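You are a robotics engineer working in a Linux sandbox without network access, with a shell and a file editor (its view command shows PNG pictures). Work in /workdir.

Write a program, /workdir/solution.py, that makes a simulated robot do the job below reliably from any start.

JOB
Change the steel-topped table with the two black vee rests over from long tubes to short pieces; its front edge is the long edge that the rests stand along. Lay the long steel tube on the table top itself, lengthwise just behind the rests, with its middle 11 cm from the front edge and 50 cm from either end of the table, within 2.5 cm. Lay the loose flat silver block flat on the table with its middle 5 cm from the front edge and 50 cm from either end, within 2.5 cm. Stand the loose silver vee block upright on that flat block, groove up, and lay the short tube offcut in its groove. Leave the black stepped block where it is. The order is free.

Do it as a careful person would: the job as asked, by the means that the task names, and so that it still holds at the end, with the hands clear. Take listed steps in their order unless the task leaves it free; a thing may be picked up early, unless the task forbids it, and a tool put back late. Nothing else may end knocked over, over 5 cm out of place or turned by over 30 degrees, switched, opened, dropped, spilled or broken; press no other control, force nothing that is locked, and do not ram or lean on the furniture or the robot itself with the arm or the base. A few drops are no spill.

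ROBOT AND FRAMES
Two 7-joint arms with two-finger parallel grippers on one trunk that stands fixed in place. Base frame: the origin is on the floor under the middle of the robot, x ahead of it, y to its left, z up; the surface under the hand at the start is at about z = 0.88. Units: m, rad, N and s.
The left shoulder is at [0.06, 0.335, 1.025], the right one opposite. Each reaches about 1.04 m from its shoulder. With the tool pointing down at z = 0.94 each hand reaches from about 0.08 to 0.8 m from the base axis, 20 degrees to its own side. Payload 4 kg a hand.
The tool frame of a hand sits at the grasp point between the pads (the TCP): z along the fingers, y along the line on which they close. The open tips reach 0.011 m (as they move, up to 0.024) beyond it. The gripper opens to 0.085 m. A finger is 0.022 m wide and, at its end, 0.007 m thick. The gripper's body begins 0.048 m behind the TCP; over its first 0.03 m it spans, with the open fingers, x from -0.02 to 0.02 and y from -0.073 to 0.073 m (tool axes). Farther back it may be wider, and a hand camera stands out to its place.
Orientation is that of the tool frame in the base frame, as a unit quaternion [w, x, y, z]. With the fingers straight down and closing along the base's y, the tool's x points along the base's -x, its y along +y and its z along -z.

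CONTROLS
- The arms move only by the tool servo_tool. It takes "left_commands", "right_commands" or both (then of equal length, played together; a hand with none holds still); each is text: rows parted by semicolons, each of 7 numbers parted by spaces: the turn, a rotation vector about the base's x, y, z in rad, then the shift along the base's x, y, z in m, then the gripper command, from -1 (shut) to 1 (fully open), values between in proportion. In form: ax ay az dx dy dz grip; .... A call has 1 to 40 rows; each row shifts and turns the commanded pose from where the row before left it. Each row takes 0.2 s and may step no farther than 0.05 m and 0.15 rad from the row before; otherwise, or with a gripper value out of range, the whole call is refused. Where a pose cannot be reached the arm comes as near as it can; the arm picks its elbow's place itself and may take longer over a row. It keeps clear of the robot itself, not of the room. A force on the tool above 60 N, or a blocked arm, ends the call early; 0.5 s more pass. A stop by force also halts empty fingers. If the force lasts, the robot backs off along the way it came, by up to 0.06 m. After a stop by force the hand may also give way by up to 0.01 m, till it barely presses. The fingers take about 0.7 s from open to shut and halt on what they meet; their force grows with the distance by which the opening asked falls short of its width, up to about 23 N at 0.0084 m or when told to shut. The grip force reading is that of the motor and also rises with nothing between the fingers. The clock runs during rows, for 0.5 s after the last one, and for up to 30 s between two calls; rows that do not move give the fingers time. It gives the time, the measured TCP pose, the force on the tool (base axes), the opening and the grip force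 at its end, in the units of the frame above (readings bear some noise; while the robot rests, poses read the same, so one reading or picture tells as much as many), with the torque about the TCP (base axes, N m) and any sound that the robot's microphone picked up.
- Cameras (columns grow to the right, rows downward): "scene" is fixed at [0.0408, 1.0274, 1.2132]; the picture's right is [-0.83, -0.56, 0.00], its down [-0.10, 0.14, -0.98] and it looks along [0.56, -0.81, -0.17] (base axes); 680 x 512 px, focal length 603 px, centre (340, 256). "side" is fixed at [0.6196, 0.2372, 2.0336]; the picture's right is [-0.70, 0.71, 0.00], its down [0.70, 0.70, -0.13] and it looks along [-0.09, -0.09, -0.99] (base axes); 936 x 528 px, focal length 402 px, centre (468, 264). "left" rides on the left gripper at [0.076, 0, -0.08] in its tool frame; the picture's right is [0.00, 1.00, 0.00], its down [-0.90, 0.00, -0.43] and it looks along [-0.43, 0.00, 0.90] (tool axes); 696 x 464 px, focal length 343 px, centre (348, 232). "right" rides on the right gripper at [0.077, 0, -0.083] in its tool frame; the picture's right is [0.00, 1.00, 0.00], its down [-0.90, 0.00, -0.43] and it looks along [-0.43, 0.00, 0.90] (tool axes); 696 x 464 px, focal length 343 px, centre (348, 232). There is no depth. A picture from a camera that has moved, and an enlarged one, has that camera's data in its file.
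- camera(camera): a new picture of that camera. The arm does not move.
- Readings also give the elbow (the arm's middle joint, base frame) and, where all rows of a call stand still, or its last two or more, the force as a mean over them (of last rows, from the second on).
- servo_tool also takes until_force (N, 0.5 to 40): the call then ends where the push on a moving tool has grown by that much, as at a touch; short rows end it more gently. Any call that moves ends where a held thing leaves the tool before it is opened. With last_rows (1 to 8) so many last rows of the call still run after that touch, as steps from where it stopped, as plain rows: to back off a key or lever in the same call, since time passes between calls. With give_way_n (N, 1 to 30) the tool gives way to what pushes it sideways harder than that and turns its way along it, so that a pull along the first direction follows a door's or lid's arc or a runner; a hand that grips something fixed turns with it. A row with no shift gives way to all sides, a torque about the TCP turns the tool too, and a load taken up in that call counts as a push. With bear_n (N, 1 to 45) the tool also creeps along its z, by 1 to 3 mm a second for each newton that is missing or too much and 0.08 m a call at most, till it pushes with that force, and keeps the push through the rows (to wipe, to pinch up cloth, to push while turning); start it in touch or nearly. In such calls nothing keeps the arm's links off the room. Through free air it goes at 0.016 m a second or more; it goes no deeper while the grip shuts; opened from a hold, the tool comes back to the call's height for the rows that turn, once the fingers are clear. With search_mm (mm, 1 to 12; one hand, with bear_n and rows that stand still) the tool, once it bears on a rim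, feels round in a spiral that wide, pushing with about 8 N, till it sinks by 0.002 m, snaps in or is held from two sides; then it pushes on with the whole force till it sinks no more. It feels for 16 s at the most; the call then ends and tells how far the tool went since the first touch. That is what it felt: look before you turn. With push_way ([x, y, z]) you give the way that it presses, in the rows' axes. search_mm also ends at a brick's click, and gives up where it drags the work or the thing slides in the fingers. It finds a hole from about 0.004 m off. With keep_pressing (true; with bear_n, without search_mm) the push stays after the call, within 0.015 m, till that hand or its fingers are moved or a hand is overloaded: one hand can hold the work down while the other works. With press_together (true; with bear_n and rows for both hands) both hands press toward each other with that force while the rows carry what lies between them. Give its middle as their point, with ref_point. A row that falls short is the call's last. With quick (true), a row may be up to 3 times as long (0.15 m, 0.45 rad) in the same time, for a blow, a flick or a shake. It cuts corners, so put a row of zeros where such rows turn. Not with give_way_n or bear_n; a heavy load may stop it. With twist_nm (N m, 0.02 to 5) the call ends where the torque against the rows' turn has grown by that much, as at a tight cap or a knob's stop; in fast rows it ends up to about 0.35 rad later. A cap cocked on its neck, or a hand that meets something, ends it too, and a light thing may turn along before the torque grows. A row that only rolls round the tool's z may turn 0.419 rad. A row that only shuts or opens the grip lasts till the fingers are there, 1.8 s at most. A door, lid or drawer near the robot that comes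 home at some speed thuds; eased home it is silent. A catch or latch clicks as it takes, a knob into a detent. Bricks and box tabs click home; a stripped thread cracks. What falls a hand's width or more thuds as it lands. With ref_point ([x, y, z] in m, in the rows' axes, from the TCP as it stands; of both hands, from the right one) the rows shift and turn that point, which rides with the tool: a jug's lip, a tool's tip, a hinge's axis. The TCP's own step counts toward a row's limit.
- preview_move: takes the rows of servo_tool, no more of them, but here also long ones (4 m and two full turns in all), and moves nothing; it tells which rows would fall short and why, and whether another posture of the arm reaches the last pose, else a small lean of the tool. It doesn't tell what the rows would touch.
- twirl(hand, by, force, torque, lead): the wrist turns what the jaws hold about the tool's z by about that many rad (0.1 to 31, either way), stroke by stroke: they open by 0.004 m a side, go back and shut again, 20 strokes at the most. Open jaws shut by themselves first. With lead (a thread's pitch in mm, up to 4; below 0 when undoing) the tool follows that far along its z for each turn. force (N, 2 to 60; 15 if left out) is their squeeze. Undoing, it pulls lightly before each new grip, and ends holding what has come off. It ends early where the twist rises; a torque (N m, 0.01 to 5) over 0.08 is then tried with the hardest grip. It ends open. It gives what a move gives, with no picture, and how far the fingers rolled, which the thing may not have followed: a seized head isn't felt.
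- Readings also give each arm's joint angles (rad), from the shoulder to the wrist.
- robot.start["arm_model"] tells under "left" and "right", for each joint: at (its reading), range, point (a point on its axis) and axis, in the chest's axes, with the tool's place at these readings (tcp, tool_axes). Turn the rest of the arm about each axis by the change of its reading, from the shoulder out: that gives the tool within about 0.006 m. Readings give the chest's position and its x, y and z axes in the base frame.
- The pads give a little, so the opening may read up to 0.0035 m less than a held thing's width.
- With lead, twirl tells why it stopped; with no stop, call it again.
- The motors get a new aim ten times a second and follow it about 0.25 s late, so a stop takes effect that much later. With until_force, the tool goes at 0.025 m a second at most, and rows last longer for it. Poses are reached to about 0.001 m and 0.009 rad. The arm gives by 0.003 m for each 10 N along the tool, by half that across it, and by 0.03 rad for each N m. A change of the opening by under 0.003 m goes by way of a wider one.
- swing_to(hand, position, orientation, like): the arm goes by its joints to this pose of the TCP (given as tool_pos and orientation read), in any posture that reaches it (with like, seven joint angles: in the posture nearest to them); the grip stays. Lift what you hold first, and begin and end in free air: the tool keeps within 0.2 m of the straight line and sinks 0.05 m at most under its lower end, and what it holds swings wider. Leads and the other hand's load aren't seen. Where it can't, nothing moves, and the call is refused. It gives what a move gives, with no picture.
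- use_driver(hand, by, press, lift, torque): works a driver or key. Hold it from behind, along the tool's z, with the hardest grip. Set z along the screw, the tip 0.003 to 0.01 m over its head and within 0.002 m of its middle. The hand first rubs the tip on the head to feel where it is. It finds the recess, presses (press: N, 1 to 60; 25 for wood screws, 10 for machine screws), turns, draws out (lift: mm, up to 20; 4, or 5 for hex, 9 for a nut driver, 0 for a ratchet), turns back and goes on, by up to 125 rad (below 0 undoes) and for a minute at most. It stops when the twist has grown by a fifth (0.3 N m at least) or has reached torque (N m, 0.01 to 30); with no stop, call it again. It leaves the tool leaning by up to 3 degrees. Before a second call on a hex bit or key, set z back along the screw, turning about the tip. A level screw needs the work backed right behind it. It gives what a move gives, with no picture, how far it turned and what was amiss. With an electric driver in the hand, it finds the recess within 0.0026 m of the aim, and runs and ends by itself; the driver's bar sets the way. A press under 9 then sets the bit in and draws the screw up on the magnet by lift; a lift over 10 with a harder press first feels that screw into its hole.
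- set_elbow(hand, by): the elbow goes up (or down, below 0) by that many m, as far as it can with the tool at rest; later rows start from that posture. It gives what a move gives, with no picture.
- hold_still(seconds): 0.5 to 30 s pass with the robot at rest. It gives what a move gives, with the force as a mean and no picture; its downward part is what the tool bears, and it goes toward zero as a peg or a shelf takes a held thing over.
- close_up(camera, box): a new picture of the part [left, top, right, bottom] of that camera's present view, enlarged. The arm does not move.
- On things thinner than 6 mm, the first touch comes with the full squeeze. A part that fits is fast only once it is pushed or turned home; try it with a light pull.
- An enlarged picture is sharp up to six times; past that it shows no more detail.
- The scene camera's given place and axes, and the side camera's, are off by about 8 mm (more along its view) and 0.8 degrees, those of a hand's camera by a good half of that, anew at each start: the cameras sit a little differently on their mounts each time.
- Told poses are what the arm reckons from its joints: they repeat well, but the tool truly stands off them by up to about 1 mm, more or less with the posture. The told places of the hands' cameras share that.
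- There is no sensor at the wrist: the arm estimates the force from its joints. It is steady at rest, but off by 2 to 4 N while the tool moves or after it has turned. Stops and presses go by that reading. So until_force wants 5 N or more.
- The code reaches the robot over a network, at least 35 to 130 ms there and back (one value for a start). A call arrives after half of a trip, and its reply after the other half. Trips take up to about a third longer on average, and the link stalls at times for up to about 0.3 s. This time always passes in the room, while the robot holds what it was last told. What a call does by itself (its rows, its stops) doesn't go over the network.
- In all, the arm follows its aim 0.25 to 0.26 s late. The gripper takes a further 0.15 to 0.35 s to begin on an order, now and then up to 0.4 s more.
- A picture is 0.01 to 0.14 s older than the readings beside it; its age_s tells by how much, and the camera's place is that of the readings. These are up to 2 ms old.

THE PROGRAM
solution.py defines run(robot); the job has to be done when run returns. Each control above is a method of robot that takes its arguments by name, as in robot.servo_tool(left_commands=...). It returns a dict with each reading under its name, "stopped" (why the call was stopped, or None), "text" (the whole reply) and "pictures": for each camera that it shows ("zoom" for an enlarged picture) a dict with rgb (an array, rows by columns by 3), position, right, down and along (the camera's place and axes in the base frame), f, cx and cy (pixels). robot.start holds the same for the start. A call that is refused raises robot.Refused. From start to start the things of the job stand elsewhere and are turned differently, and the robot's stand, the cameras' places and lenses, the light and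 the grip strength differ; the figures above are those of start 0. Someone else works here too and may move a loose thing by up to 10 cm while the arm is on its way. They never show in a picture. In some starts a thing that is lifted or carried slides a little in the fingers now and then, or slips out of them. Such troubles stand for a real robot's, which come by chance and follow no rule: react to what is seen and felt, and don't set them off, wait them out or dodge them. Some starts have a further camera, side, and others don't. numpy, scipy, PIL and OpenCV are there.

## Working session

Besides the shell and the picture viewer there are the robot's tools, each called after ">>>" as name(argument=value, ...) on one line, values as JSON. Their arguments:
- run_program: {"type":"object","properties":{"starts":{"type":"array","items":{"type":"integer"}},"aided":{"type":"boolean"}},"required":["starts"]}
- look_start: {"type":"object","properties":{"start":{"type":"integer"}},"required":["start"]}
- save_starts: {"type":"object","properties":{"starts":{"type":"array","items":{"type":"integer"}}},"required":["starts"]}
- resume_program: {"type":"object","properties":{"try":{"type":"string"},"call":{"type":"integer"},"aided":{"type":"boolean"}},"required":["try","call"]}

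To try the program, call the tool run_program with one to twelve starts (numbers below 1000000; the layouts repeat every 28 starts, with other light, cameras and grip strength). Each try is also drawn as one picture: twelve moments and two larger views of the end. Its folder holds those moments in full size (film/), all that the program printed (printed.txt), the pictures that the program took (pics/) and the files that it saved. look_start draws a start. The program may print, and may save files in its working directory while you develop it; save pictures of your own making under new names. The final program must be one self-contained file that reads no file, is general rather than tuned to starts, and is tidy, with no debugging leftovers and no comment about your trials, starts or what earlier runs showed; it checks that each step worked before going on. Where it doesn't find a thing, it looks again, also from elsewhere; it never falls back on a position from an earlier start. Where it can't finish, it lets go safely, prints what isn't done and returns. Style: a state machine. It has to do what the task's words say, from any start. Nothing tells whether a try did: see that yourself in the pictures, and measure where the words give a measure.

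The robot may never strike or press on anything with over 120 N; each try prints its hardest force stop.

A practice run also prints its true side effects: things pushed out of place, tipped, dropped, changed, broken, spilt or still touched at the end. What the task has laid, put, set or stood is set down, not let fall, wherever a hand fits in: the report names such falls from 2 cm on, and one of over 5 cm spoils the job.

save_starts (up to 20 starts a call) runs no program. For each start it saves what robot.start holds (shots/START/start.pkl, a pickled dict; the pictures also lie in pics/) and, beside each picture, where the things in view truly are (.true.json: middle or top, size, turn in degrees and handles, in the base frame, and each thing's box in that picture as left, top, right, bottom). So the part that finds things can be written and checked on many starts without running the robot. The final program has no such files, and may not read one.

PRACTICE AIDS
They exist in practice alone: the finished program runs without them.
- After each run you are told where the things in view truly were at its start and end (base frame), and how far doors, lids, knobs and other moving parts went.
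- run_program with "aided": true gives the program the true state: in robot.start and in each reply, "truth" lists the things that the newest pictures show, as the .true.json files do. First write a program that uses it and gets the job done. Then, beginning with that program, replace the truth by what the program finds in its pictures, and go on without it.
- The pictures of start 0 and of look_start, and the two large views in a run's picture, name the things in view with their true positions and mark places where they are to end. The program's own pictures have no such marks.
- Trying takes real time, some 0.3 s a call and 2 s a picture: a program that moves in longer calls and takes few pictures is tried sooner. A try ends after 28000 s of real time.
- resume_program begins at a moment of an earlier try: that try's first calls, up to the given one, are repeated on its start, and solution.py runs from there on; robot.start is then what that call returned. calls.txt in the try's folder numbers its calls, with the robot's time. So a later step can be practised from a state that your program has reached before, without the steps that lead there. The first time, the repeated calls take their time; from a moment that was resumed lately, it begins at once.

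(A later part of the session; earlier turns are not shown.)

```bash
cd /workdir && cat src/c_vision.py
```

```text
# ---------------------------------------------------------------------------- seeing

DIRECTIONS, NOISE_LEVEL = 12, 5


def edge_kernel(angle):
    """A derivative across the direction of an edge, averaged along it."""
    y, x = np.mgrid[-6:7, -6:7]
    across, along = x * np.cos(angle) + y * np.sin(angle), y * np.cos(angle) - x * np.sin(angle)
    kernel = across * np.exp(-0.5 * (across / 0.9) ** 2 - 0.5 * (along / 2.5) ** 2)
    return (kernel / (kernel * across).sum()).astype(np.float32)


class View:
    """One picture with its camera, reduced to thin edges sorted by direction."""

    def __init__(self, picture, tool=None, opening=None):
        axes = np.column_stack([picture["right"], picture["down"], picture["along"]])
        self.told = Pose(Rotation.from_matrix(axes).as_matrix(), picture["position"])
        self.pose, self.tool, self.opening = self.told, tool, opening
        self.f, self.centre = picture["f"], np.array([picture["cx"], picture["cy"]]) - 0.5
        self.rgb = np.ascontiguousarray(picture["rgb"], np.uint8)
        self.size = np.array(self.rgb.shape[1::-1])
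        self.clear = np.pad(np.ones(self.size[::-1] - 8, np.uint8), 4)
        self.slopes = self._slopes()
        self._responses = {}

    def _slopes(self):
        """Edge strength for each direction, scaled by the picture's noise."""
        logs = np.log(self.rgb.astype(np.float32) + 30)
        image = np.dstack([logs.mean(2), logs[..., 0] - logs[..., 2]])
        slopes = np.stack([length(cv2.filter2D(image, -1, edge_kernel(i * np.pi / DIRECTIONS)))
                           for i in range(DIRECTIONS)])
        slopes *= np.clip((slopes / (slopes.max(0) + 1e-9) - 0.6) / 0.25, 0, 1)
        noise = max(1.6 * np.percentile(slopes.max(0), 35), 0.004)
        return np.minimum(slopes * (NOISE_LEVEL / noise) + 0.5, 255).astype(np.uint8)

    def correct(self, mount_error):
        """Apply the camera's mounting error and blank out the fingers."""
        self.pose = self.told @ mount_error
        fingers = Solid(finger_boxes(self.opening), self.pose.inv() @ self.tool)
        for corners in fingers.corners():
            hull = cv2.convexHull(self.pixels(corners).astype(np.int32))
            cv2.fillConvexPoly(self.clear, hull, 0)
            cv2.polylines(self.clear, [hull], True, 0, 7)
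        self._responses.clear()

    def pixels(self, points):
        return points[..., :2] / np.maximum(points[..., 2:], 0.01) * self.f + self.centre

    def cell(self, pixels):
        index = np.clip(pixels + 0.5, 0, self.size - 1).astype(np.intp)
        return index[..., 1], index[..., 0]

    def flat_index(self, x, y, z, direction=0):
        """Where points of the camera's frame fall in the flattened response to one direction."""
        scale = np.float32(self.f) / np.maximum(z, np.float32(0.01))
        width, height = self.size.tolist()
        column, row = (np.clip(side * scale + (centre + 0.5), 0, size - 1).astype(np.int32)
                       for side, centre, size in zip((x, y), self.centre.tolist(), (width, height)))
        return row * width + column + np.int32(direction * width * height)

    def shows(self, point):
        return (np.abs(self.pixels(self.pose.inv()(point)) / self.size - 0.5) < 0.5).all()

    def on_level(self, pixels, height):
        rays = np.c_[(pixels - self.centre) / self.f, np.ones(len(pixels))] @ self.pose.R.T
        return self.pose.p + rays * (height - self.pose.p[2]) / np.minimum(rays[:, 2:], -1e-3)

    def draw(self, points, tangents):
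        """Pixels, normals and direction numbers of edge samples given in the camera's frame."""
        pixels = self.pixels(points)
        along = unit(self.pixels(points + 1e-4 * tangents) - pixels)
        normals = along[:, ::-1] * (1, -1)
        directions = np.round(bearing(normals.T) * DIRECTIONS / np.pi).astype(int) % DIRECTIONS
        return pixels, normals, directions

    def response(self, spread):
        """How much an edge within `spread` pixels stands out from the clutter around it."""
        if spread not in self._responses:
            disc = cv2.getStructuringElement(cv2.MORPH_ELLIPSE, (2 * spread + 1,) * 2)
            layers = []
            for i, slope in enumerate(self.slopes / np.float32(NOISE_LEVEL)):
                angle = i * np.pi / DIRECTIONS
                step = np.round([np.sin(angle), np.cos(angle)]).astype(int)
                crest = slope >= np.maximum(*(np.roll(slope, s, (0, 1)) for s in (step, -step)))
                layer = cv2.dilate(crest * self.clear * slope ** 2 / (slope ** 2 + 2), disc)
                layer = cv2.GaussianBlur(layer, (0, 0), 0.6 * spread)
                layer -= 0.6 * cv2.blur(layer, (8 * spread + 9,) * 2)
                layers.append((100 * layer).astype(np.int8))
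            self._responses[spread] = np.stack(layers)
        return self._responses[spread]

    def nearest_edges(self, pixels, normals, directions, reach):
        """Offset along each normal to the best edge within reach, and how distinct it is."""
        steps = np.arange(-np.ceil(reach) - 1, np.ceil(reach) + 2)
        spots = np.round(pixels[:, None] + steps[:, None] * normals[:, None])
        offsets = ((spots - pixels[:, None]) * normals[:, None]).sum(2)
        profile = self.slopes[(directions[:, None], *self.cell(spots))] / NOISE_LEVEL
        middle = profile[:, 1:-1]
        crest = (middle >= profile[:, :-2]) & (middle >= profile[:, 2:])
        distinct = crest * middle ** 2 / (middle ** 2 + 1)
        merit = distinct * middle ** 0.25 * np.exp(-(steps[1:-1] / reach) ** 2)
        rows, best = np.arange(len(pixels)), merit.argmax(1)
        around = rows[:, None], best[:, None] + np.arange(3)
        weights = profile[around] ** 2 + 1e-9
        return (offsets[around] * weights).sum(1) / weights.sum(1), distinct[rows, best]


def sweep(view, outline, pose, shifts, spread):
    """Edge response of an outline at a pose for each of many shifts, all in the camera's frame."""
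    points, tangents = outline.facing(pose.inv().p)
    points = pose(points)
    directions = view.draw(points, tangents @ pose.R.T)[2]
    spots = np.float32(points.T)[:, :, None] + np.float32(shifts.T).copy()[:, None]
    return view.response(spread).take(view.flat_index(*spots, directions[:, None])).mean(0)


def best_shift(views, outline, pose, shifts, spread):
    """The highest response over all views, and the shifted pose that gives it."""
    scores = sum(sweep(view, outline, view.pose.inv() @ pose, shifts @ view.pose.R, spread)
                 for view in views)
    return scores.max(), pose.shifted(shifts[scores.argmax()])


def ranked(guesses):
    return [pose for _, pose in sorted(guesses, key=lambda guess: -guess[0])]


@dataclass
class Match:
    """The visible samples of an outline in one view, with the edges found beside them."""
    points: np.ndarray
    tangents: np.ndarray
    pixels: np.ndarray
    normals: np.ndarray
    misses: np.ndarray
    distinct: np.ndarray
    reach: float
    share: float


def match(view, outline, pose, reach, solids=()):
    """Pair an outline, posed in the camera's frame, with the edges within `reach` metres."""
    points, tangents = outline.facing(pose.inv().p)
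    placed = pose(points)
    pixels, normals, directions = view.draw(placed, tangents @ pose.R.T)
    shown = (view.clear[view.cell(pixels)] > 0) & (placed[:, 2] > 0.03)
    for solid in solids:
        shown &= ~solid.hides(view.pose(placed), view.pose.p)
    if shown.sum() < 8:
        return None
    reach = max(reach * view.f / np.median(placed[shown, 2]), 2.0)
    found = view.nearest_edges(pixels[shown], normals[shown], directions[shown], reach)
    return Match(points[shown], tangents[shown], pixels[shown], normals[shown], *found, reach,
                 shown.mean())


class Fit:
    """How well the matches of an outline bear it out."""

    def __init__(self, pairs):
        hits = np.hstack([[]] + [p.distinct * np.exp(-1.5 * (p.misses / p.reach) ** 2) for p in pairs])
        sides = np.hstack([[]] + [np.abs(pair.tangents[:, 0]) for pair in pairs]) > 0.9
        self.seen = sum(pair.share for pair in pairs)  # in whole views of the outline
        self.overall = hits.sum() / max(len(hits), 1)  # the share that lies on edges
        self.both_ways = 2 / sum(  # the same, but low unless its sides and its ends both do
            (group.sum() + 3) / (hits[group].sum() + 1e-6) for group in (sides, ~sides))


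def align(views, outline, place, spreads, reaches, solids=()):
    """Fit the parameters of place(parameters, view), the outline's pose in each camera's frame.

    `spreads` are the parameters' expected sizes. Returns the parameters and their Fit.
    """
    values, prior = np.zeros(len(spreads)), np.diag(1 / np.square(spreads))
    for reach in reaches:
        rows = []
        for view in views:
            pair = match(view, outline, place(values, view), reach, solids)
            if pair:
                moved = [view.pixels(place(values + step, view)(pair.points)) - pair.pixels
                         for step in 1e-5 * np.eye(len(values))]
                rates = (np.array(moved) * pair.normals).sum(2).T / 1e-5
                rows.append(np.c_[np.c_[rates, pair.misses] / (0.4 * pair.reach), pair.distinct])
        if not rows:
            break
        rows = np.vstack(rows)
        rates, misses, distinct = rows[:, :-2], rows[:, -2], rows[:, -1]
        step = np.zeros(len(values))
        for softness in (4, 1, 1, 1):
            weighted = rates.T * distinct / (1 + (misses - rates @ step) ** 2 / softness) ** 2
            step = np.linalg.solve(weighted @ rates + prior, weighted @ misses - prior @ values)
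        values = values + step
    pairs = [match(view, outline, place(values, view), 0.0016, solids) for view in views]
    return values, Fit([pair for pair in pairs if pair])


def find_camera_shift(views):
    """How far the hand camera sits off its told place, from where the pads appear."""
    outline = pad_outline(np.mean([view.opening for view in views]))
    steps = np.arange(-0.024, 0.0241, 0.001)
    layers = [lattice(steps, steps, [depth]) for depth in np.arange(-0.036, 0.0361, 0.002)]
    scores = [sum(sweep(view, outline, view.told.inv() @ view.tool, -shifts, 2) for view in views)
              for shifts in layers]
    rough = np.vstack(layers)[np.argmax(scores)]
    fine, fit = align(
        views, outline, lambda x, view: (view.told.inv() @ view.tool).shifted(-rough - x),
        [0.003] * 3, (0.0012, 0.0008, 0.0006))
    return rough + fine, fit.overall


def table_guesses(views):
    """Take each long straight line for the table's front edge and slide the table along it."""
    slides, guesses = np.arange(-0.5, 0.5, 0.008), []
    shifts = lattice(slides, (-0.008, 0, 0.008), [0])
    lines = []
    for view in views:
        edges = cv2.Canny(cv2.GaussianBlur(view.rgb, (0, 0), 1.2), 30, 70) * view.clear
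        found = cv2.HoughLinesP(edges, 1, DEG / 2, 60, minLineLength=90, maxLineGap=8)
        for ends in () if found is None else found.reshape(-1, 2, 2):
            start, end = view.on_level(ends, NOMINAL_TABLE_HEIGHT)
            if 0.1 < length(end - start) < 1.1 and length((start + end)[:2] / 2) < 1.3:
                lines.append((length(ends[1] - ends[0]), (start + end) / 2, bearing(end - start)))
    for _, middle, heading in sorted(lines, key=lambda line: -line[0])[:40]:
        for flip in (0, np.pi):
            pose = Pose(turn((heading + flip) * Z), middle)
            if pose.inv().p[1] < 0.2:
                guesses.append(best_shift(views, TABLE_OUTLINE, pose, shifts @ pose.R.T, 4))
    return ranked(guesses)[:8]


def find_table(views):
    """The table's pose and the quality of its fit."""
    best, freedom = (None, 0.0), np.eye(6)[[0, 1, 2, 5]]
    for guess in table_guesses(views):
        values, fit = align(
            views, TABLE_OUTLINE, lambda x, view: view.pose.inv() @ guess.nudged(x @ freedom),
            (0.02, 0.02, 0.003, 0.05), (0.012, 0.008, 0.006, 0.004, 0.003),
            [Solid(FIXTURES, guess)])
        if fit.seen > 0.2 and fit.overall > best[1]:
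            best = guess.nudged(values @ freedom), fit.overall
    return best


def refine_table(views, table, shift):
    """Fit the table together with the camera's tilt on its mount, keeping the pads in place."""
    pads = views[0].told.inv()(views[0].tool.p) - shift
    freedom, steps = np.eye(6)[[0, 1, 2, 5]], np.arange(-0.027, 0.028, 0.003)
    shifts = lattice(steps, steps, (-0.005, 0, 0.005))
    table = ranked(best_shift(views, TABLE_OUTLINE, table @ Pose(turn(yaw * Z)), shifts, 3)
                   for yaw in np.arange(-1.2, 1.3, 0.3) * DEG)[0]

    def mount(values):
        tilt = turn(values[4:])
        return Pose(tilt, shift + pads - tilt @ pads)

    values, fit = align(
        views, TABLE_OUTLINE,
        lambda x, view: (view.told @ mount(x)).inv() @ table.nudged(x[:4] @ freedom),
        (0.02, 0.02, 0.005, 0.05, 0.003, 0.003, 0.003),
        (0.006, 0.005, 0.004, 0.003, 0.003, 0.002, 0.002, 0.002), [Solid(FIXTURES, table)])
    return table.nudged(values[:4] @ freedom), mount(values), fit.overall


@dataclass
class Sighting:
    pose: Pose
    quality: float
    seen: float


IN_SPACE = np.diag([0.01] * 3 + [0.3] * 3)
ON_PLANE = IN_SPACE[[0, 1, 5]]


def refine_part(part, views, guess, solids, freedom=ON_PLANE, reaches=(0.004, 0.003, 0.002),
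                ends_hidden=False):
    """Fit a part near a guess; each row of `freedom` is a twist that it may have undergone."""
    values, fit = align(
        views, part.outline, lambda x, view: view.pose.inv() @ guess.nudged(x @ freedom),
        np.ones(len(freedom)), reaches, solids)
    quality = fit.overall if ends_hidden or part is TUBE else fit.both_ways
    return Sighting(guess.nudged(values @ freedom), quality, fit.seen)


class EdgeGrid:
    """The edge responses of several views, gathered at grid points above a patch of the table."""

    STEP, MARGIN, COARSE, TAKEN = 0.0025, 20, 8, np.int16(-9999)

    def __init__(self, views, table, patch, height):
        self.views, self.table = views, table
        x, y = (np.arange(low / self.STEP - self.MARGIN, high / self.STEP + self.MARGIN)
                for low, high in (patch[:2], patch[2:]))
        z = np.arange(-1, height / self.STEP + 3)
        self.points = table(lattice(z, y, x)[:, ::-1] * self.STEP).reshape(len(z), len(y), -1, 3)
        self.cells = [view.flat_index(*np.moveaxis(view.pose.inv()(self.points), -1, 0))
                      for view in views]
        self.layers = {}

    def layer(self, heading):
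        """The mean response to edges that run along a heading, given as three small integers."""
        heading = max(heading, tuple(-value for value in heading))
        if heading not in self.layers:
            depth, rows, columns = self.points.shape[:3]
            coarse = self.points[depth // 3, ::self.COARSE, ::self.COARSE]
            nearest = np.ix_(np.arange(rows) // self.COARSE, np.arange(columns) // self.COARSE)
            total = np.zeros((depth, rows, columns), np.int16)
            for view, cells in zip(self.views, self.cells):
                directions = view.draw(view.pose.inv()(coarse.reshape(-1, 3)),
                                       self.table.R @ heading @ view.pose.R)[2]
                starts = directions.reshape(coarse.shape[:2])[nearest] * view.size.prod()
                total += view.response(3).take(cells + starts)
            self.layers[heading] = (total // len(self.views)).astype(np.int8)
        return self.layers[heading]

    def peaks(self, part, orientations, rise, solids):
        """Yield the best few (score, pose) of each orientation, up to `rise` above the table."""
        inner = self.points[:, self.MARGIN:-self.MARGIN, self.MARGIN:-self.MARGIN]
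        eye = np.mean([view.pose.p for view in self.views], 0) - inner.mean((0, 1, 2))
        taken = np.any([solid.contains(inner.reshape(-1, 3), part.half.min() - 0.004)
                        for solid in solids], 0)
        penalty = self.TAKEN * taken.reshape(inner.shape[:3])
        for axes in orientations:
            points, tangents = part.outline.facing(eye @ self.table.R @ axes)
            level = part.drop(axes) / self.STEP + 1
            lowest = round(level)
            corners = np.round(points @ axes.T / self.STEP + (self.MARGIN, self.MARGIN, level))
            depth = min(round(rise / self.STEP) + 1, len(inner) - int(corners[:, 2].max()))
            scores = penalty[lowest:lowest + depth].copy()
            _, rows, columns = scores.shape
            headings = np.round(3.7 * tangents @ axes.T).astype(int).tolist()
            for (x, y, z), heading in zip(corners.astype(int).tolist(), map(tuple, headings)):
                scores += self.layer(heading)[z:z + depth, y:y + rows, x:x + columns]
            for _ in range(3):
                z, y, x = np.unravel_index(scores.argmax(), scores.shape)
                yield (scores[z, y, x] * len(self.views) ** 0.25 / len(points),
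                       Pose(self.table.R @ axes, inner[z, y, x] + level * self.STEP * Z))
                scores[:, max(y - 4, 0):y + 5, max(x - 20, 0):x + 21] = self.TAKEN


def standing(stances):
    return [turn(yaw * DEG * Z) @ axes for axes, period in stances for yaw in range(0, period, 6)]


def tumbled(part):
    """Orientations that cover, about every 11 degrees, all ways in which the part can lie."""
    rolls = [0] if part.is_round else np.arange(0, 360 if part is VEE else 180, 11.25)
    return [turn(yaw * Z) @ turn(pitch * Y) @ turn(roll * DEG * X)
            for pitch in np.linspace(0, 90, 9) * DEG
            for yaw in np.arange(0, 2 * np.pi if pitch else np.pi, 11.25 * DEG / np.cos(pitch))
            for roll in rolls]


def search_part(part, views, table, span, solids, stances=None):
    """Sightings of a part on a span of the front strip, the best first.

    With `stances` it stands on the table in one of them; without, it may lie on or lean against
    other things in any way.
    """
    if stances:
        orientations, rise, height = standing(stances), 0, 2 * max(part.drop(s[0]) for s in stances)
        freedom, reaches, count = ON_PLANE, (0.004, 0.003, 0.002), 8
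    else:
        orientations, rise, height = tumbled(part), 0.07 if part is OFFCUT else 0.042, 0.105
        freedom, reaches, count = IN_SPACE, (0.005, 0.004, 0.003, 0.003, 0.002, 0.002), 30

    def is_free(pose, shrink):
        return clearance(pose(shrink * part.points), solids) > -0.002

    sightings, cuts = [], np.linspace(*span, int(np.ceil((span[1] - span[0]) / 0.17)) + 1)
    for ends in zip(cuts, cuts[1:]):
        showing = [view for view in views if view.shows(table((np.mean(ends), REST_Y, 0)))]
        if not showing:
            continue
        grid, tried = EdgeGrid(showing, table, (*ends, 0, STRIP_DEPTH), height), []
        for pose in ranked(grid.peaks(part, orientations, rise, solids))[:20 * count]:
            if (len(tried) < count and all(part.apart(pose, other) > 0.007 for other in tried)
                    and is_free(pose, 0.7)):
                tried.append(pose)
                sightings.append(refine_part(part, views, pose, solids, freedom, reaches))
    return ranked((s.quality, s) for s in sightings if s.seen > 1 and is_free(s.pose, 0.8))


def search_tube(views, table, solids):
    """Sightings of the long tube, which can only lie about lengthwise, the best first."""
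    shifts = lattice(np.arange(-0.15, 0.151, 0.004), np.arange(0, 0.15, 0.003), [0]) @ table.R.T
    freedom = np.kron(np.eye(2), table.R.T)[[0, 1, 2, 4, 5]] * 0.01
    sightings = []
    for height in (REST_SEAT, 0.028, TUBE_RADIUS):
        guess = ranked(best_shift(views, TUBE.outline, table @ Pose(turn(yaw * Z), height * Z),
                                  shifts, 3) for yaw in np.arange(-2, 3) * DEG)[0]
        sightings.append(refine_part(TUBE, views, guess, solids, freedom,
                                     (0.006, 0.005, 0.004, 0.003, 0.002, 0.002)))
    return sorted((s for s in sightings if s.seen > 0.6), key=lambda s: -s.quality)


def confirm_tube(views, table, expected, solids):
    freedom = np.kron(np.eye(2), table.R.T)[[0, 1, 2, 4, 5]] * 0.002
    return refine_part(TUBE, views, expected, solids, freedom, (0.006, 0.004, 0.003, 0.002))


def confirm_part(part, views, expected, solids):
    """Sighting of a small part on the level and close to the place where it is expected."""
    steps = np.arange(-0.018, 0.0181, 0.0015)
    guess = ranked(best_shift(views, part.outline, expected.nudged(np.r_[0, 0, 0, yaw * Z]),
                              lattice(steps, steps, [0]), 3)
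                   for yaw in np.arange(-12, 13, 4) * DEG)[0]
    return max((refine_part(part, views, pose, solids) for pose in (expected, guess)),
               key=lambda s: s.quality - 5 * length(s.pose.p - expected.p))


def confirm_in_groove(views, seat, solids):
    """Sighting of the offcut lying somewhere along a groove."""
    along, across = seat.R.T[:2]
    guess = best_shift(views, OFFCUT.outline, seat, np.outer(np.arange(-20, 21) * 0.001, along), 2)[1]
    freedom = np.array([np.r_[0.004 * along, 0, 0, 0], np.r_[0.0005 * across, 0, 0, 0],
                        np.r_[0.0005 * Z, 0, 0, 0], np.r_[0, 0, 0, 0.01 * Z]])
    return max((refine_part(OFFCUT, views, pose, solids, freedom) for pose in (seat, guess)),
               key=lambda s: s.quality - 5 * length(s.pose.p - seat.p))


def find_in_hand(part, view, expected):
    """Sighting of a held part, which can slide along the pads and pivot between them."""
    x, y, z = view.tool.R.T
    freedom = np.array([np.r_[0.004 * x, 0, 0, 0], np.r_[0.0003 * y, 0, 0, 0],
                        np.r_[0.004 * z, 0, 0, 0], np.r_[0, 0, 0, 0.1 * y]])
    pivots = np.arange(-32, 33, 4) * DEG
    if part.is_round and abs(y @ expected.R[:, 0]) > 0.9:
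        freedom, pivots = freedom[:3], [0]
    level = unit(np.cross(y, Z))
    steps = lattice(np.arange(-0.009, 0.0091, 0.001), np.arange(-0.006, 0.0251, 0.001))
    shifts = steps @ np.array([level, np.cross(y, level)])
    guesses = ranked(best_shift([view], part.outline, expected.nudged(np.r_[0, 0, 0, pivot * y]),
                                shifts, 4) for pivot in pivots)
    sightings = [refine_part(part, [view], guess, (), freedom, (0.003, 0.002, 0.0015), True)
                 for guess in [expected] + guesses[:4]]
    return max(sightings, key=lambda s: s.quality - 4 * part.apart(s.pose, expected))
```

```bash
cd /workdir && cat src/d_arm.py src/e_plan.py
```

```text
# ---------------------------------------------------------------------------- moving

class Arm:
    """One arm with its hand and camera."""

    MAX_ROWS = 40
    MAX_WRIST_TURN = 135 * DEG
    LINK_WEIGHTS = np.array([19.4, 18.8, 9.5])  # N, lumped at the elbow, the wrist and the TCP

    def __init__(self, robot, side):
        self.robot, self.side, self.reading = robot, side, robot.start
        model = robot.start["arm_model"][side]
        chest = Pose(np.transpose(robot.start["chest axes"]), robot.start["chest position"])
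        self.shoulder, elbow, wrist = chest(model["point"])[[1, 3, 5]]
        self.upper_arm, self.forearm = length(elbow - self.shoulder), length(wrist - elbow)
        self.hand_length = length(chest(model["tcp"]) - wrist)
        self.shoulder_torque = 32.4  # N m that it can give against those weights and a load
        self.asked_opening = FULL_OPENING
        self.mount_error = None

    @property
    def pose(self):
        w, x, y, z = self.reading[self.side + "_orientation"]
        return Pose(Rotation.from_quat([x, y, z, w]).as_matrix(),
                    self.reading[self.side + "_tool_pos"])

    @property
    def opening(self):
        return self.reading[self.side + "_grip_width"]

    @property
    def force(self):
        return np.array(self.reading[self.side + "_wrist_force"])

    @property
    def is_flipped(self):
        return abs(self.reading[self.side + "_joint angles"][4]) > 110 * DEG

    def outward(self, point):
        return bearing(point - self.shoulder)

    def wrist_turn(self, pose):
        return wrap(heading_and_swing(pose.R)[0] - self.outward(pose.p))

    def spare_reach(self, pose):
        """Distance of the wrist from where the arm would be fully stretched or fully folded."""
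        distance = length(pose(-self.hand_length * Z) - self.shoulder)
        return min(self.upper_arm + self.forearm - distance, distance - 0.28)

    def posture(self, pose):
        """Elbow, wrist and TCP as seen from the shoulder, with the elbow up."""
        wrist = pose(-self.hand_length * Z) - self.shoulder
        distance, along = length(wrist), unit(wrist)
        ahead = (self.upper_arm ** 2 - self.forearm ** 2 + distance ** 2) / (2 * distance)
        up = np.sqrt(max(self.upper_arm ** 2 - ahead ** 2, 0)) * unit(Z - along[2] * along)
        return np.array([ahead * along + up, wrist, pose.p - self.shoulder])

    def wrist_bend(self, pose):
        """How far the hand hangs below the forearm's line; near zero the wrist may flip over."""
        elbow, wrist, _ = self.posture(pose)
        return np.cross(unit(wrist - elbow), pose.R[:, 2]) @ unit(np.cross(Z, wrist))

    def lifts(self, pose, weight):
        levers = length(self.posture(pose)[:, :2])
        return levers @ self.LINK_WEIGHTS + levers[2] * weight < self.shoulder_torque

    def reaches(self, pose, spare=0.008):
        return self.spare_reach(pose) > spare and abs(self.wrist_turn(pose)) < self.MAX_WRIST_TURN

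    def between(self, start, end, shares):
        """Poses on the straight way, turning the way round that the wrist allows."""
        h0, h1 = (self.outward(pose.p) + self.wrist_turn(pose) for pose in (start, end))
        s0, s1 = (heading_and_swing(pose.R)[1] for pose in (start, end))
        return [Pose(hand_axes(h0 + t * (h1 - h0)) @ turn(s0 + t * (s1 - s0)),
                     start.p + t * (end.p - start.p)) for t in shares]

    def _stations(self, way, speed, spin):
        """The pose after each row, speeding up and slowing down on each leg."""
        stations = []
        for start, end in zip([self.pose] + way, way):
            ends = self.between(start, end, np.linspace(0, 1, 5))
            angle = sum(length(turn_between(a.R, b.R)) for a, b in zip(ends, ends[1:]))
            rows = int(np.ceil(max(length(end.p - start.p) / speed, angle / spin, 0.01) / 0.2))
            pace = np.r_[0.4, np.ones(rows), 0.4] if rows > 1 else np.ones(1)
            stations += self.between(start, end, np.cumsum(pace) / pace.sum())
        return stations

    def _rows(self, stations):
        grip = np.clip(2 * self.asked_opening / FULL_OPENING - 1, -1, 1)
        twists = [a.twist_to(b) for a, b in zip([self.pose] + stations, stations)]
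        rows = [" ".join(f"{value:.6f}" for value in (*t[3:], *t[:3], grip)) for t in twists]
        return {self.side + "_commands": ";".join(rows)}

    def can_follow(self, way):
        stations = []
        for start, end in zip([self.pose] + way, way):
            count = min(self.MAX_ROWS // len(way), 6)
            stations += self.between(start, end, np.arange(1, count + 1) / count)
        try:
            return "fall short" not in self.robot.preview_move(**self._rows(stations))["text"]
        except self.robot.Refused:
            return False

    def follow(self, way, speed=0.2, spin=0.6, **options):
        """Move through the poses; returns why the robot stopped early, or None."""
        stations = self._stations(way, speed, spin)
        stations += stations[-1:]
        for first in range(0, len(stations), self.MAX_ROWS):
            rows = self._rows(stations[first:first + self.MAX_ROWS])
            self.reading = self.robot.servo_tool(**rows, **options)
            if self.reading["stopped"]:
                return self.reading["stopped"]
        return None

    def swing(self, pose):
        """Go to a pose in free air by the joints, ending with the elbow up."""
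        x, y, z, w = Rotation.from_matrix(pose.R).as_quat().tolist()
        model = self.robot.start["arm_model"][self.side]
        like = np.array(model["at"])
        like[[0, 2, 4]] = np.sign(model["axis"][0][2]) * self.outward(pose.p), 0, 0
        like[6] = np.sign(model["axis"][6][2]) * self.wrist_turn(pose)
        self.reading = self.robot.swing_to(hand=self.side, position=pose.p.tolist(),
                                           orientation=[w, x, y, z], like=like.tolist())

    def raise_elbow(self):
        sag = (self.shoulder + self.posture(self.pose)[0] - self.reading[self.side + "_elbow"])[2]
        if sag > 0.008:
            self.reading = self.robot.set_elbow(hand=self.side, by=float(sag) + 0.005)

    def set_fingers(self, opening):
        if abs(opening - self.asked_opening) > 1e-4:
            self.asked_opening = opening
            self.reading = self.robot.servo_tool(**self._rows([self.pose]))

    def look(self):
        picture = self.robot.camera(camera=self.side)["pictures"][self.side]
        view = View(picture, self.pose, self.opening)
        if self.mount_error:
            view.correct(self.mount_error)
        return view


# ---------------------------------------------------------------------------- planning

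def viewpoints(arm, target, solids, distance=0.2):
    """Yield tool poses that show the target, each from another direction than those before."""
    options = []
    for aside, lean, x, y in lattice((-60, -30, 0, 30, 60), np.arange(0, 61, 10), (0, -0.04),
                                     (-0.09, -0.045, 0, 0.045, 0.09)):
        axes = hand_axes(arm.outward(target) + aside * DEG, lean * DEG)
        pose = Pose(axes, target + axes @ (x, y, -distance))
        if arm.reaches(pose, 0.015):
            sight = unit(pose(CAMERA_PLACE) - target)
            cost = np.arccos(sight[2]) + (0.3 * lean + 0.3 * abs(aside)) * DEG + 0.5 * abs(y)
            options.append([cost, sight, pose])
    while options:
        options.sort(key=lambda option: option[0])
        _, sight, pose = options.pop(0)
        if clearance(pose(hand_points(FULL_OPENING)), solids) > 0.03:
            yield pose
            for option in options:
                option[0] += 4 * max(0.38 - length(option[1] - sight), 0)


@dataclass
class Grasp:
    hold: Pose  # the tool in the part's frame
    width: float
    cost: float
    opening: float = FULL_OPENING

    @property
    def loose(self):
        return min(self.width + 0.007, FULL_OPENING)


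@dataclass
class Plan:
    part: Part
    start: Pose
    goal: Pose
    grasp: Grasp
    pull: np.ndarray  # along the table, before the lift
    way: list


def hover(tool):
    """The pose backed off along the fingers from which the hand sees what it is about to take."""
    return tool @ Pose(p=-0.07 / max(-tool.R[2, 2], 0.65) * Z)


def sweep_in(tool, opening):
    """Points of the hand on its way in along the fingers."""
    return tool(np.vstack([hand_points(opening) - back * Z for back in (0, 0.025, 0.055)]))


def pinches(part, pose):
    """(closing direction, width, cost) of the ways to take a part between the pads."""
    if not part.is_round:
        return list(zip(pose.R.T, 2 * part.half, (0.4, 0, 1)))
    axis, across = pose.R[:, 0], 2 * TUBE_RADIUS
    if abs(axis[2]) > 0.7:
        return [(turn(roll * DEG * axis) @ pose.R[:, 1], across, 0) for roll in range(0, 180, 30)]
    return [(axis, 2 * part.half[0], 0)] + [
        (turn(roll * DEG * axis) @ unit(np.cross(Z, axis)), across, 0.8 + abs(roll) / 15)
        for roll in (0, -15, 15, -30, 30)]


def grasps(part, pose, makeshift):
    """Ways to pinch a part with the middle of the contact plumb over its centre of mass.

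    Makeshift grasps, for a part that is hemmed in, are shallower or farther off that line.
    """
    leans, spares, slides = np.arange(-60, 61, 7.5) * DEG, (0, 0.0025), (0, -0.006, 0.006)
    if makeshift:
        leans, spares, slides = leans[::2], (0, 0.005, 0.01, 0.017, 0.024), np.arange(-3, 4) * 0.006
    elif part is TUBE:
        leans, slides = np.arange(-30, 31, 15) * DEG, [0]
    for (axis, width, cost), sign, lean in itertools.product(pinches(part, pose), (-1, 1), leans):
        if width > FULL_OPENING - 0.008 or abs(axis[2]) > 0.72:
            continue
        y = sign * axis
        level = unit(np.cross(y, -Z))
        x = turn(lean * y) @ level
        z = np.cross(x, y)
        if z[2] > -0.45:
            continue
        corner = PAD_HALF_WIDTH * abs(x[2]) + (width / 2 + 0.012) * abs(y[2])
        above_table = 0.005 if part is OFFCUT else 0.0035
        deepest = min((part.drop(pose.R) - corner - above_table) / -z[2], 0.013,
                      0.043 - np.abs(z @ pose.R) @ part.half)
        for spare, slide in itertools.product(spares, slides):
            sink = deepest - spare
            if (sink < (0.002 if part.is_round else 0.009 - part.half.min())
                    or abs(slide) > np.abs(level @ pose.R) @ part.half - 0.005):
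                continue
            covered = min(part.drop(pose.R) / -z[2], PAD_LENGTH - sink)
            middle = 0 if part.is_round else (covered - sink) / 2
            tcp = (pose.p + (sink - tip_reach(width)) * z + (middle * (z @ level) + slide) * level)
            yield Grasp(pose.inv() @ Pose(np.column_stack([x, y, z]), tcp), width,
                        cost + 1.2 * lean ** 2 + 50 * spare + 80 * abs(slide))


def open_grasps(arm, part, pose, obstacles, top, makeshift):
    """The grasps that the hand can get into, each with the opening that leaves most room."""
    for grasp in grasps(part, pose, makeshift):
        tool = pose @ grasp.hold
        if not all(map(arm.reaches, (tool, hover(tool), tool.shifted(0.04 * Z)))):
            continue
        if top.distance(tool(hand_points(grasp.width))) < 0.002:
            continue
        openings = {min(grasp.width + gap, FULL_OPENING) for gap in (0.008, 0.014, 0.022)}
        room, grasp.opening = max(
            (min(clearance(sweep_in(tool, opening), obstacles), (opening - grasp.width) / 2), opening)
            for opening in openings)
        if room > 0.001:
            grasp.cost += 0.005 / room
            yield grasp


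def release_lift(tool, grasp, obstacles, supports):
    """How far above its seat the part must be let go for the fingers to fit, or None."""
    closed = tool(hand_points(grasp.width))
    for lift in np.arange(0, 0.0131, 0.001):
        opened = sweep_in(tool.shifted(lift * Z), grasp.loose)
        if clearance(np.vstack([closed + lift * Z, opened]), supports) > 0.0012:
            return lift if clearance(opened, obstacles) > 0.002 else None
    return None


def clear_way(arm, way, points, solids, room):
    """Whether points that ride on the tool keep their distance, and the arm reaches all along."""
    for start, end in zip(way, way[1:]):
        twist = start.twist_to(end)
        count = int(length(twist[:3]) / 0.015 + length(twist[3:]) / 0.15) + 2
        for pose in arm.between(start, end, np.linspace(0, 1, count)):
            if arm.spare_reach(pose) < 0.003 or clearance(pose(points), solids) < room:
                return False
    return True


def at_height(pose, height):
    return Pose(pose.R, (*pose.p[:2], height))


def free_ways(arm, start, end, solids):
    """Yield ways for the open, empty hand from one pose to another, the shortest first."""
    points = hand_points(FULL_OPENING)

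    def exits(pose):
        room = min(clearance(pose(points), solids) - 0.002, 0.02)
        inward = unit((arm.shoulder - pose.p) * (1, 1, 0))
        options = [pose @ Pose(p=-back * Z) for back in (0, 0.04, 0.09, 0.15)]
        options += [pose.shifted(up * Z + nearer * inward)
                    for up, nearer in lattice((0.03, 0.07, 0.13), (0, 0.06, 0.12))]
        return [option for option in options if clearance(option(points), solids) > 0.02
                and clear_way(arm, [pose, option], points, solids, room)]

    ways = ([start, *pair, end] for pair in itertools.product(exits(start), exits(end)))
    for way in sorted(ways, key=lambda way: length(np.diff([pose.p for pose in way], axis=0)).sum()):
        if clear_way(arm, way[1:3], points, solids, 0.02):
            yield way[1:]


def pulls(arm, part, grasp, start, table, obstacles):
    """Yield shifts along the table that bring a part to where the shoulder can lift it."""
    def liftable(shift):
        return all(arm.lifts(start.shifted(shift + up * Z), part.weight) for up in (0, 0.03))

    if liftable(0 * Z):
        yield 0 * Z
        return
    points = np.vstack([hand_points(grasp.width), grasp.hold.inv()(part.points)])
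    shifts = [distance * turn(heading * DEG * Z) @ X
              for distance, heading in lattice(np.arange(0.01, 0.13, 0.01), range(0, 360, 15))]
    shifts = [(min(table.inv()(start.p + shift)[1] - 0.05, 0) * 3 - length(shift), shift)
              for shift in shifts if unit(shift) @ unit(arm.shoulder - start.p) > 0.4]
    for shift in ranked(shifts):
        if (table.inv()(start.p + shift)[1] > 0.025 and liftable(shift)
                and clear_way(arm, [start, start.shifted(shift)], points, obstacles, 0.002)):
            yield shift


def carry_routes(arm, grasp, start, end, table):
    """Ground plans of a carry: out from among the fixtures, then along the front strip."""
    if length(end.p - start.p) < 0.15:
        yield [start, end]

    def in_lane(share, turned, lane):
        pose = Pose(arm.between(start, end, [turned])[0].R, start.p + share * (end.p - start.p))
        return pose.shifted((lane - table.inv()(pose(grasp.hold.inv().p))[1]) * table.R[:, 1])

    for out, lane, turned in itertools.product((0.04, 0.15), (0.055, 0.035), (0.85, 0.0)):
        yield [start, in_lane(out, 0, lane), in_lane(0.7 if turned else 0.4, turned, lane), end]


def tube_way(start, end, table):
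    """Over the rests (or off the slide rail), then down behind them."""
    behind = table.R[:, 1]
    height = end.p[2] + (REST_HEIGHT + 0.016 if (end.p - start.p) @ behind > 0.003 else 0.034)
    above = at_height(start, max(height, start.p[2] + 0.008))
    return [above, Pose(end.R, above.p), at_height(end.shifted(0.002 * behind), height),
            end.shifted(0.003 * behind + 0.032 * Z)]


def carry_way(arm, part, grasp, start, end, table, solids):
    """Tool poses that take a part, no higher than it must go, to above where it is set down."""
    if part is TUBE:
        return tube_way(start, end, table)
    hand, load = hand_points(grasp.width), grasp.hold.inv()(part.points)
    points = np.vstack([hand, load, load - 0.012 * start.R[2], load - 0.012 * end.R[2]])
    ways = []
    for route in carry_routes(arm, grasp, start, end, table):
        if not all(arm.lifts(pose, part.weight) for pose in route[1:]):
            continue
        heights = [start.p[2] + 0.02]
        for leg in zip(route, route[1:]):
            room = 0.001 if leg[0] is start or leg[1] is end else 0.005
            heights.append(next(
                (height for height in min(start.p[2], end.p[2]) + np.arange(0.02, 0.14, 0.006)
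                 if clear_way(arm, [at_height(pose, height) for pose in leg], points, solids, room)),
                np.inf))
        heights.append(end.p[2] + 0.02)
        if max(heights) < np.inf:
            way = list(map(at_height, route, np.maximum(heights[:-1], heights[1:])))
            if all(arm.spare_reach(pose) > 0.003 for pose in way):
                ways.append((-max(heights), way))
                if max(heights) < max(start.p[2] + 0.068, end.p[2] + 0.038):
                    break
    return ranked(ways)[0] if ways else None


def plans(arm, part, start, goals, table, obstacles, supports, makeshift):
    """Yield distinct ways to bring a part to one of its (pose, cost) goals, the best first.

    `supports` are the table top and the parts that it is to rest on.
    """
    options, tried = [], []
    for grasp in open_grasps(arm, part, start, obstacles + supports[1:], supports[0], makeshift):
        pick = start @ grasp.hold
        pull = next(pulls(arm, part, grasp, pick, table, obstacles), None)
        for goal, cost in goals if pull is not None else ():
            place = goal @ grasp.hold
            if place.R[2, 2] < -0.45 and arm.reaches(place) and arm.reaches(hover(place)):
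                twist = arm.wrist_turn(place)
                cost += (grasp.cost + 12 * length(pull) + 1 + place.R[2, 2]
                         + 0.15 * abs(twist - arm.wrist_turn(pick)) + 0.05 * twist ** 2
                         + sum(4 * max(0.35 - arm.wrist_bend(pose), 0) for pose in (pick, place)))
                options.append((-cost, (grasp, pull, goal)))
    for grasp, pull, goal in ranked(options)[:600]:
        pick, place = start @ grasp.hold, goal @ grasp.hold
        axes = np.r_[pick.R, place.R]
        if any(np.abs(axes - other).max() < 0.1 for other in tried):
            continue
        lift = release_lift(place, grasp, obstacles, supports)
        if lift is None or (lift > 0 and part is not OFFCUT):
            continue
        way = carry_way(arm, part, grasp, pick.shifted(pull), place.shifted(lift * Z), table,
                        obstacles + supports)
        if way:
            tried.append(axes)
            yield Plan(part, start, goal, grasp, pull, way)
```

```bash
cd /workdir && sed -n 1,290p src/f_job.py
```

```text
# ---------------------------------------------------------------------------- the job

TUBE_GOAL_Y, BLOCK_GOAL_Y = 0.11, 0.05
# A slide rail ends 11 cm from the edge, so the tube reaches the table top only against the rests.
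TUBE_LANE_Y = REST_Y + REST_HALF_WIDTH + TUBE_RADIUS
ORDER = (TUBE, FLAT, VEE, OFFCUT)
RESTS_ON = {VEE: FLAT, OFFCUT: VEE}
SEAT = {VEE: FLAT.half[2] + VEE.half[2], OFFCUT: GROOVE_SEAT}
CERTAIN, SURE, DOUBTFUL, FAINT = 0.7, 0.55, 0.42, 0.3  # shares of an outline that lie on edges
MAX_GRASPS, MAX_SEARCHES, MAX_STEPS = 8, 12, 400


class State(Enum):
    ORIENT = auto()
    LOOK_AROUND = auto()
    SURVEY = auto()
    CHOOSE = auto()
    SEARCH = auto()
    REVIEW = auto()
    APPROACH = auto()
    GRIP = auto()
    LIFT = auto()
    CARRY = auto()
    AIM = auto()
    PUT_BACK = auto()
    SET_DOWN = auto()
    RELEASE = auto()
    CHECK = auto()
    INSPECT = auto()
    WITHDRAW = auto()
    END = auto()


class Stuck(Exception):
    """The job cannot go on."""


def note(*words):
    pass


class Changeover:
    """Each state is the method of its name, which returns the next state."""

    def __init__(self, robot):
        self.robot = robot
        self.arms = [Arm(robot, side) for side in ("left", "right")]
        self.first_views = [View(robot.start["pictures"][arm.side], arm.pose, arm.opening)
                            for arm in self.arms]
        self.glances = [(0, 15), (50, 15), (-50, 15)]  # degrees of turn and lean
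        self.table = None
        self.poses = {}  # of the parts whose place is known
        self.last_seen = {}
        self.just_found, self.given_up = set(), set()
        self.grasp_counts, self.search_counts = Counter(), Counter()
        self.part = self.goals = self.plan = self.place = None
        self.parking = False

    def run(self):
        state = State.ORIENT
        for step in itertools.count():
            if state is State.END:
                break
            try:
                if step == MAX_STEPS:
                    raise Stuck("too many steps")
                note("STATE", state.name, self.part and self.part.name)
                state = getattr(self, state.name.lower())()
            except (Stuck, self.robot.Refused) as reason:
                print(f"Stopped in {state.name}: {reason}")
                state = State.END if state is State.WITHDRAW else State.WITHDRAW
        left = [part.name for part in ORDER if not self.is_placed(part)]
        print("Not in place: " + ", ".join(left) if left else "The table is changed over.")

    # ------------------------------------------------------------------ what is known

    def obstacles(self, *but):
        return [Solid(FIXTURES, self.table)] + [
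            part.solid(pose) for part, pose in self.poses.items() if part not in but]

    def solids(self, *but):
        return self.obstacles(*but) + [Solid(TABLE_TOP, self.table)]

    def under(self, part):
        return [] if self.parking or part not in RESTS_ON else list(ORDER[1:ORDER.index(part)])

    def surroundings(self, part):
        """The solids that a part must keep clear of, and those that it is to rest on."""
        under = [other for other in self.under(part) if other in self.poses]
        return (self.obstacles(part, *under),
                [Solid(TABLE_TOP, self.table)] + [other.solid(self.poses[other]) for other in under])

    def remember(self, part, pose):
        self.poses[part], self.last_seen[part] = pose, pose.p

    def seat(self, part):
        return self.poses[RESTS_ON[part]].shifted(SEAT[part] * Z)

    def is_placed(self, part):
        if part not in self.poses:
            return False
        pose = self.table.inv() @ self.poses[part]
        if part is TUBE:
            return (length(pose.p[:2] - (0, TUBE_GOAL_Y)) < 0.022
                    and pose.p[2] < TUBE_RADIUS + 0.004 and abs(pose.R[0, 0]) > 0.999)
        if part is FLAT:
            return (length(pose.p[:2] - (0, BLOCK_GOAL_Y)) < 0.018
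                    and pose.p[2] < FLAT.half[2] + 0.004 and abs(pose.R[2, 2]) > 0.998)
        if not self.is_placed(RESTS_ON[part]):
            return False
        pose = self.seat(part).inv() @ self.poses[part]
        if part is VEE:
            return (length(pose.p[:2]) < 0.009 and abs(pose.p[2]) < 0.004
                    and self.poses[part].R[2, 2] > 0.998)
        return abs(pose.p[0]) < 0.011 and length(pose.p[1:]) < 0.005 and abs(pose.R[0, 0]) > 0.99

    def goal_poses(self, part):
        """(pose, cost) of each way in which the part may lie at the end."""
        if part is TUBE:
            return [(self.table @ Pose(turn(roll * DEG * X), (x, TUBE_LANE_Y, TUBE_RADIUS)),
                     100 * abs(x)) for x, roll in lattice(np.arange(-2, 3) * 0.006, (0, -15, 15))]
        if part is FLAT:
            return [(self.table @ Pose(turn(yaw * DEG * Z) @ side, (0, BLOCK_GOAL_Y - y, FLAT.half[2])),
                     60 * y) for y, yaw in lattice((0, 0.004, 0.009, 0.012), (0, 90, 180, 270))
                    for side in (UPRIGHT, OVERTURNED)]
        seat = self.seat(part)
        poses = [Pose(turn((bearing(seat.R[:, 0]) + yaw * DEG) * Z), seat.p)
                 for yaw in (0, 90, 180, 270)]
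        if part is VEE:  # with the groove crosswise, an offcut that is lost cannot roll off the edge
            return [(pose, 0.5 * abs(pose.R[:, 0] @ self.table.R[:, 0])) for pose in poses]
        return [(pose @ Pose(turn(roll * DEG * X)), 0)
                for pose in poses[::2] for roll in range(0, 360, 30)]

    def parking_poses(self, part):
        """Free places on the front strip, for a part that is in the way or hard to take."""
        sides = [(UPRIGHT, 0), (OVERTURNED, 0 if part is not VEE else 9)]
        sides += [(axes, 4) for side in (ON_SIDE, ON_END) for axes in (side, side.T)]
        if part is OFFCUT:
            sides = [(turn(roll * DEG * X), 0) for roll in range(0, 360, 45)]
        goals = []
        for x, yaw in lattice((0.11, -0.11, 0.29, -0.29, 0.37, 0.44), range(0, 360, 45)):
            for axes, cost in sides if part is not TUBE else ():
                pose = self.table @ Pose(turn(yaw * DEG * Z) @ axes, (x, 0.042, part.drop(axes)))
                if not self.near(part, pose, 0.008):
                    goals.append((pose, cost + 3 * length(pose.p - self.poses[part].p) + abs(x)))
        return goals

    def near(self, part, pose, room):
        """The other parts that are closer than `room` to the part at this pose."""
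        return [other for other, place in self.poses.items()
                if other is not part and other not in self.under(part)
                and min(other.solid(place).distance(pose(part.points)),
                        part.solid(pose).distance(place(other.points))) < room]

    def load_of(self, part):
        """The parts that lie on this one."""
        pose = self.poses[part]
        return [other for other in ORDER[1:] if other in self.poses and other is not part
                and self.poses[other].p[2] > pose.p[2] + 0.015
                and length((self.poses[other].p - pose.p)[:2]) < 0.04]

    # ------------------------------------------------------------------ looking

    def views_of(self, target, count, skip=0):
        views = []
        for pose in itertools.islice(viewpoints(self.arm, target, self.solids()), skip, skip + 8):
            if self.travel(pose):
                views.append(self.arm.look())
            if len(views) == count:
                break
        if not views:
            raise Stuck("the hand cannot get to where it would see")
        return views

    def confirm(self, part, views, expected, held=()):
        """Sighting of a part close to the place where it is expected."""
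        solids = self.obstacles(part) + list(held)
        if part is TUBE:
            return confirm_tube(views, self.table, expected, solids)
        if part is OFFCUT and VEE in self.poses:
            offset = self.seat(part).inv() @ expected
            if length(offset.p[1:]) < 0.005 and abs(offset.p[0]) < 0.03:
                return confirm_in_groove(views, self.seat(part), solids)
        return confirm_part(part, views, expected, solids)

    def accept(self, part, sighting, quality=SURE):
        """Remember a good sighting, or else forget the part's place."""
        note("sighting", part, sighting.pose, round(sighting.quality, 2), round(sighting.seen, 1))
        good = sighting.quality > quality and sighting.seen > (0.2 if part is TUBE else 0.5)
        if good:
            self.remember(part, sighting.pose)
        else:
            self.poses.pop(part, None)
        return good

    def all_there(self, parts, views):
        """Whether those of the parts that the views show are where they were."""
        there = True
        for part in parts:
            pose = self.poses[part]
            if refine_part(part, views, pose, self.obstacles(part), reaches=()).seen > 0.8:
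                there &= self.accept(part, self.confirm(part, views, pose),
                                     FAINT if part in self.just_found else DOUBTFUL)
        return there

    def locate(self, part, views, span, may_have_fallen):
        """Look for a part all over a span of the front strip; says whether it was found."""
        solids = self.obstacles(part)
        if part is TUBE:
            found = search_tube(views, self.table, solids)
        else:
            stances = part.stances if may_have_fallen else part.stances[:1]
            found = search_part(part, views, self.table, span, solids, stances)
            if may_have_fallen:
                askew = search_part(part, views, self.table, span, solids)
                found = ranked([(s.quality + 0.05, s) for s in found] + [(s.quality, s) for s in askew])
        return bool(found) and self.accept(part, found[0])

    # ------------------------------------------------------------------ moving

    def travel(self, target):
        """Take the empty hand through free air; says whether it arrived."""
        arm = self.arm
        for way in itertools.islice(free_ways(arm, arm.pose, target, self.solids()), 3):
            if arm.can_follow(way):
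                arm.asked_opening = FULL_OPENING
                return arm.follow(way) is None and length(arm.pose.p - target.p) < 0.005
        note("no way to", target)
        return False

    def straighten_arm(self):
        """Bring the elbow up and, high in front of the table, turn a flipped wrist back."""
        arm = self.arm
        if arm.is_flipped:
            heading = arm.outward(self.table.p)
            clear = Pose(hand_axes(heading, 45 * DEG), arm.shoulder + turn(heading * Z) @ X * 0.44)
            clear = at_height(clear, self.table.p[2] + 0.26)
            note("! flipped")
            if self.travel(clear) or self.travel(Pose(arm.pose.R, clear.p)):
                arm.swing(clear)
        arm.raise_elbow()

    def holds(self):
        return self.arm.asked_opening == 0 and abs(self.arm.opening - self.plan.grasp.width) < 0.005

    def lower(self, target, force, speed=0.02):
        """Go to the target until something pushes back; says whether something did."""
        arm = self.arm
        free = arm.force
        for _ in range(3):  # the force reading drifts with the motion, so a stop can be a false one
            before = arm.pose.p
            if not arm.follow([target], speed=speed, until_force=force):
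                return False
            if length(arm.pose.p - before) < 0.002 or length(arm.force - free) > force / 2:
                break
        return True

    def measure_hold(self, view):
        """Bring the plan's hold up to date; returns how far the part has moved in the fingers."""
        arm, part, grasp = self.arm, self.part, self.plan.grasp
        expected = arm.pose @ grasp.hold.inv()
        sighting = find_in_hand(part, view, expected)
        note("in hand", part, sighting.pose, round(sighting.quality, 2), grasp.hold.inv().twist_to(arm.pose.inv() @ sighting.pose))
        if sighting.quality < CERTAIN:
            return 0.0
        grasp.hold = sighting.pose.inv() @ arm.pose
        return part.apart(expected, sighting.pose)

    # ------------------------------------------------------------------ states

    def orient(self):
        """Find the table, choose the arm that reaches all of its front, and park the other."""
        for view in self.first_views:
            view.correct(Pose(p=find_camera_shift([view])[0]))
        table, quality = find_table(self.first_views)
        note("table", round(quality, 2))
        if quality < 0.35:
            return State.LOOK_AROUND
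        self.table = table
        ends = table([(-0.5, 0, 0), (0.5, 0, 0)])
        self.arm, idle = sorted(self.arms, key=lambda arm: length(ends - arm.shoulder).max())
        side, height = np.sign(idle.shoulder[1]), table.p[2] + 0.33
        idle.follow([at_height(idle.pose, height)])
        home = Pose(hand_axes(-side * 50 * DEG), idle.shoulder + (0.18, 0.21 * side, 0))
        idle.swing(at_height(home, height))
        self.arm.swing(next(viewpoints(self.arm, table((0, REST_Y, 0.03)), self.solids(), 0.24)))
        return State.SURVEY
```

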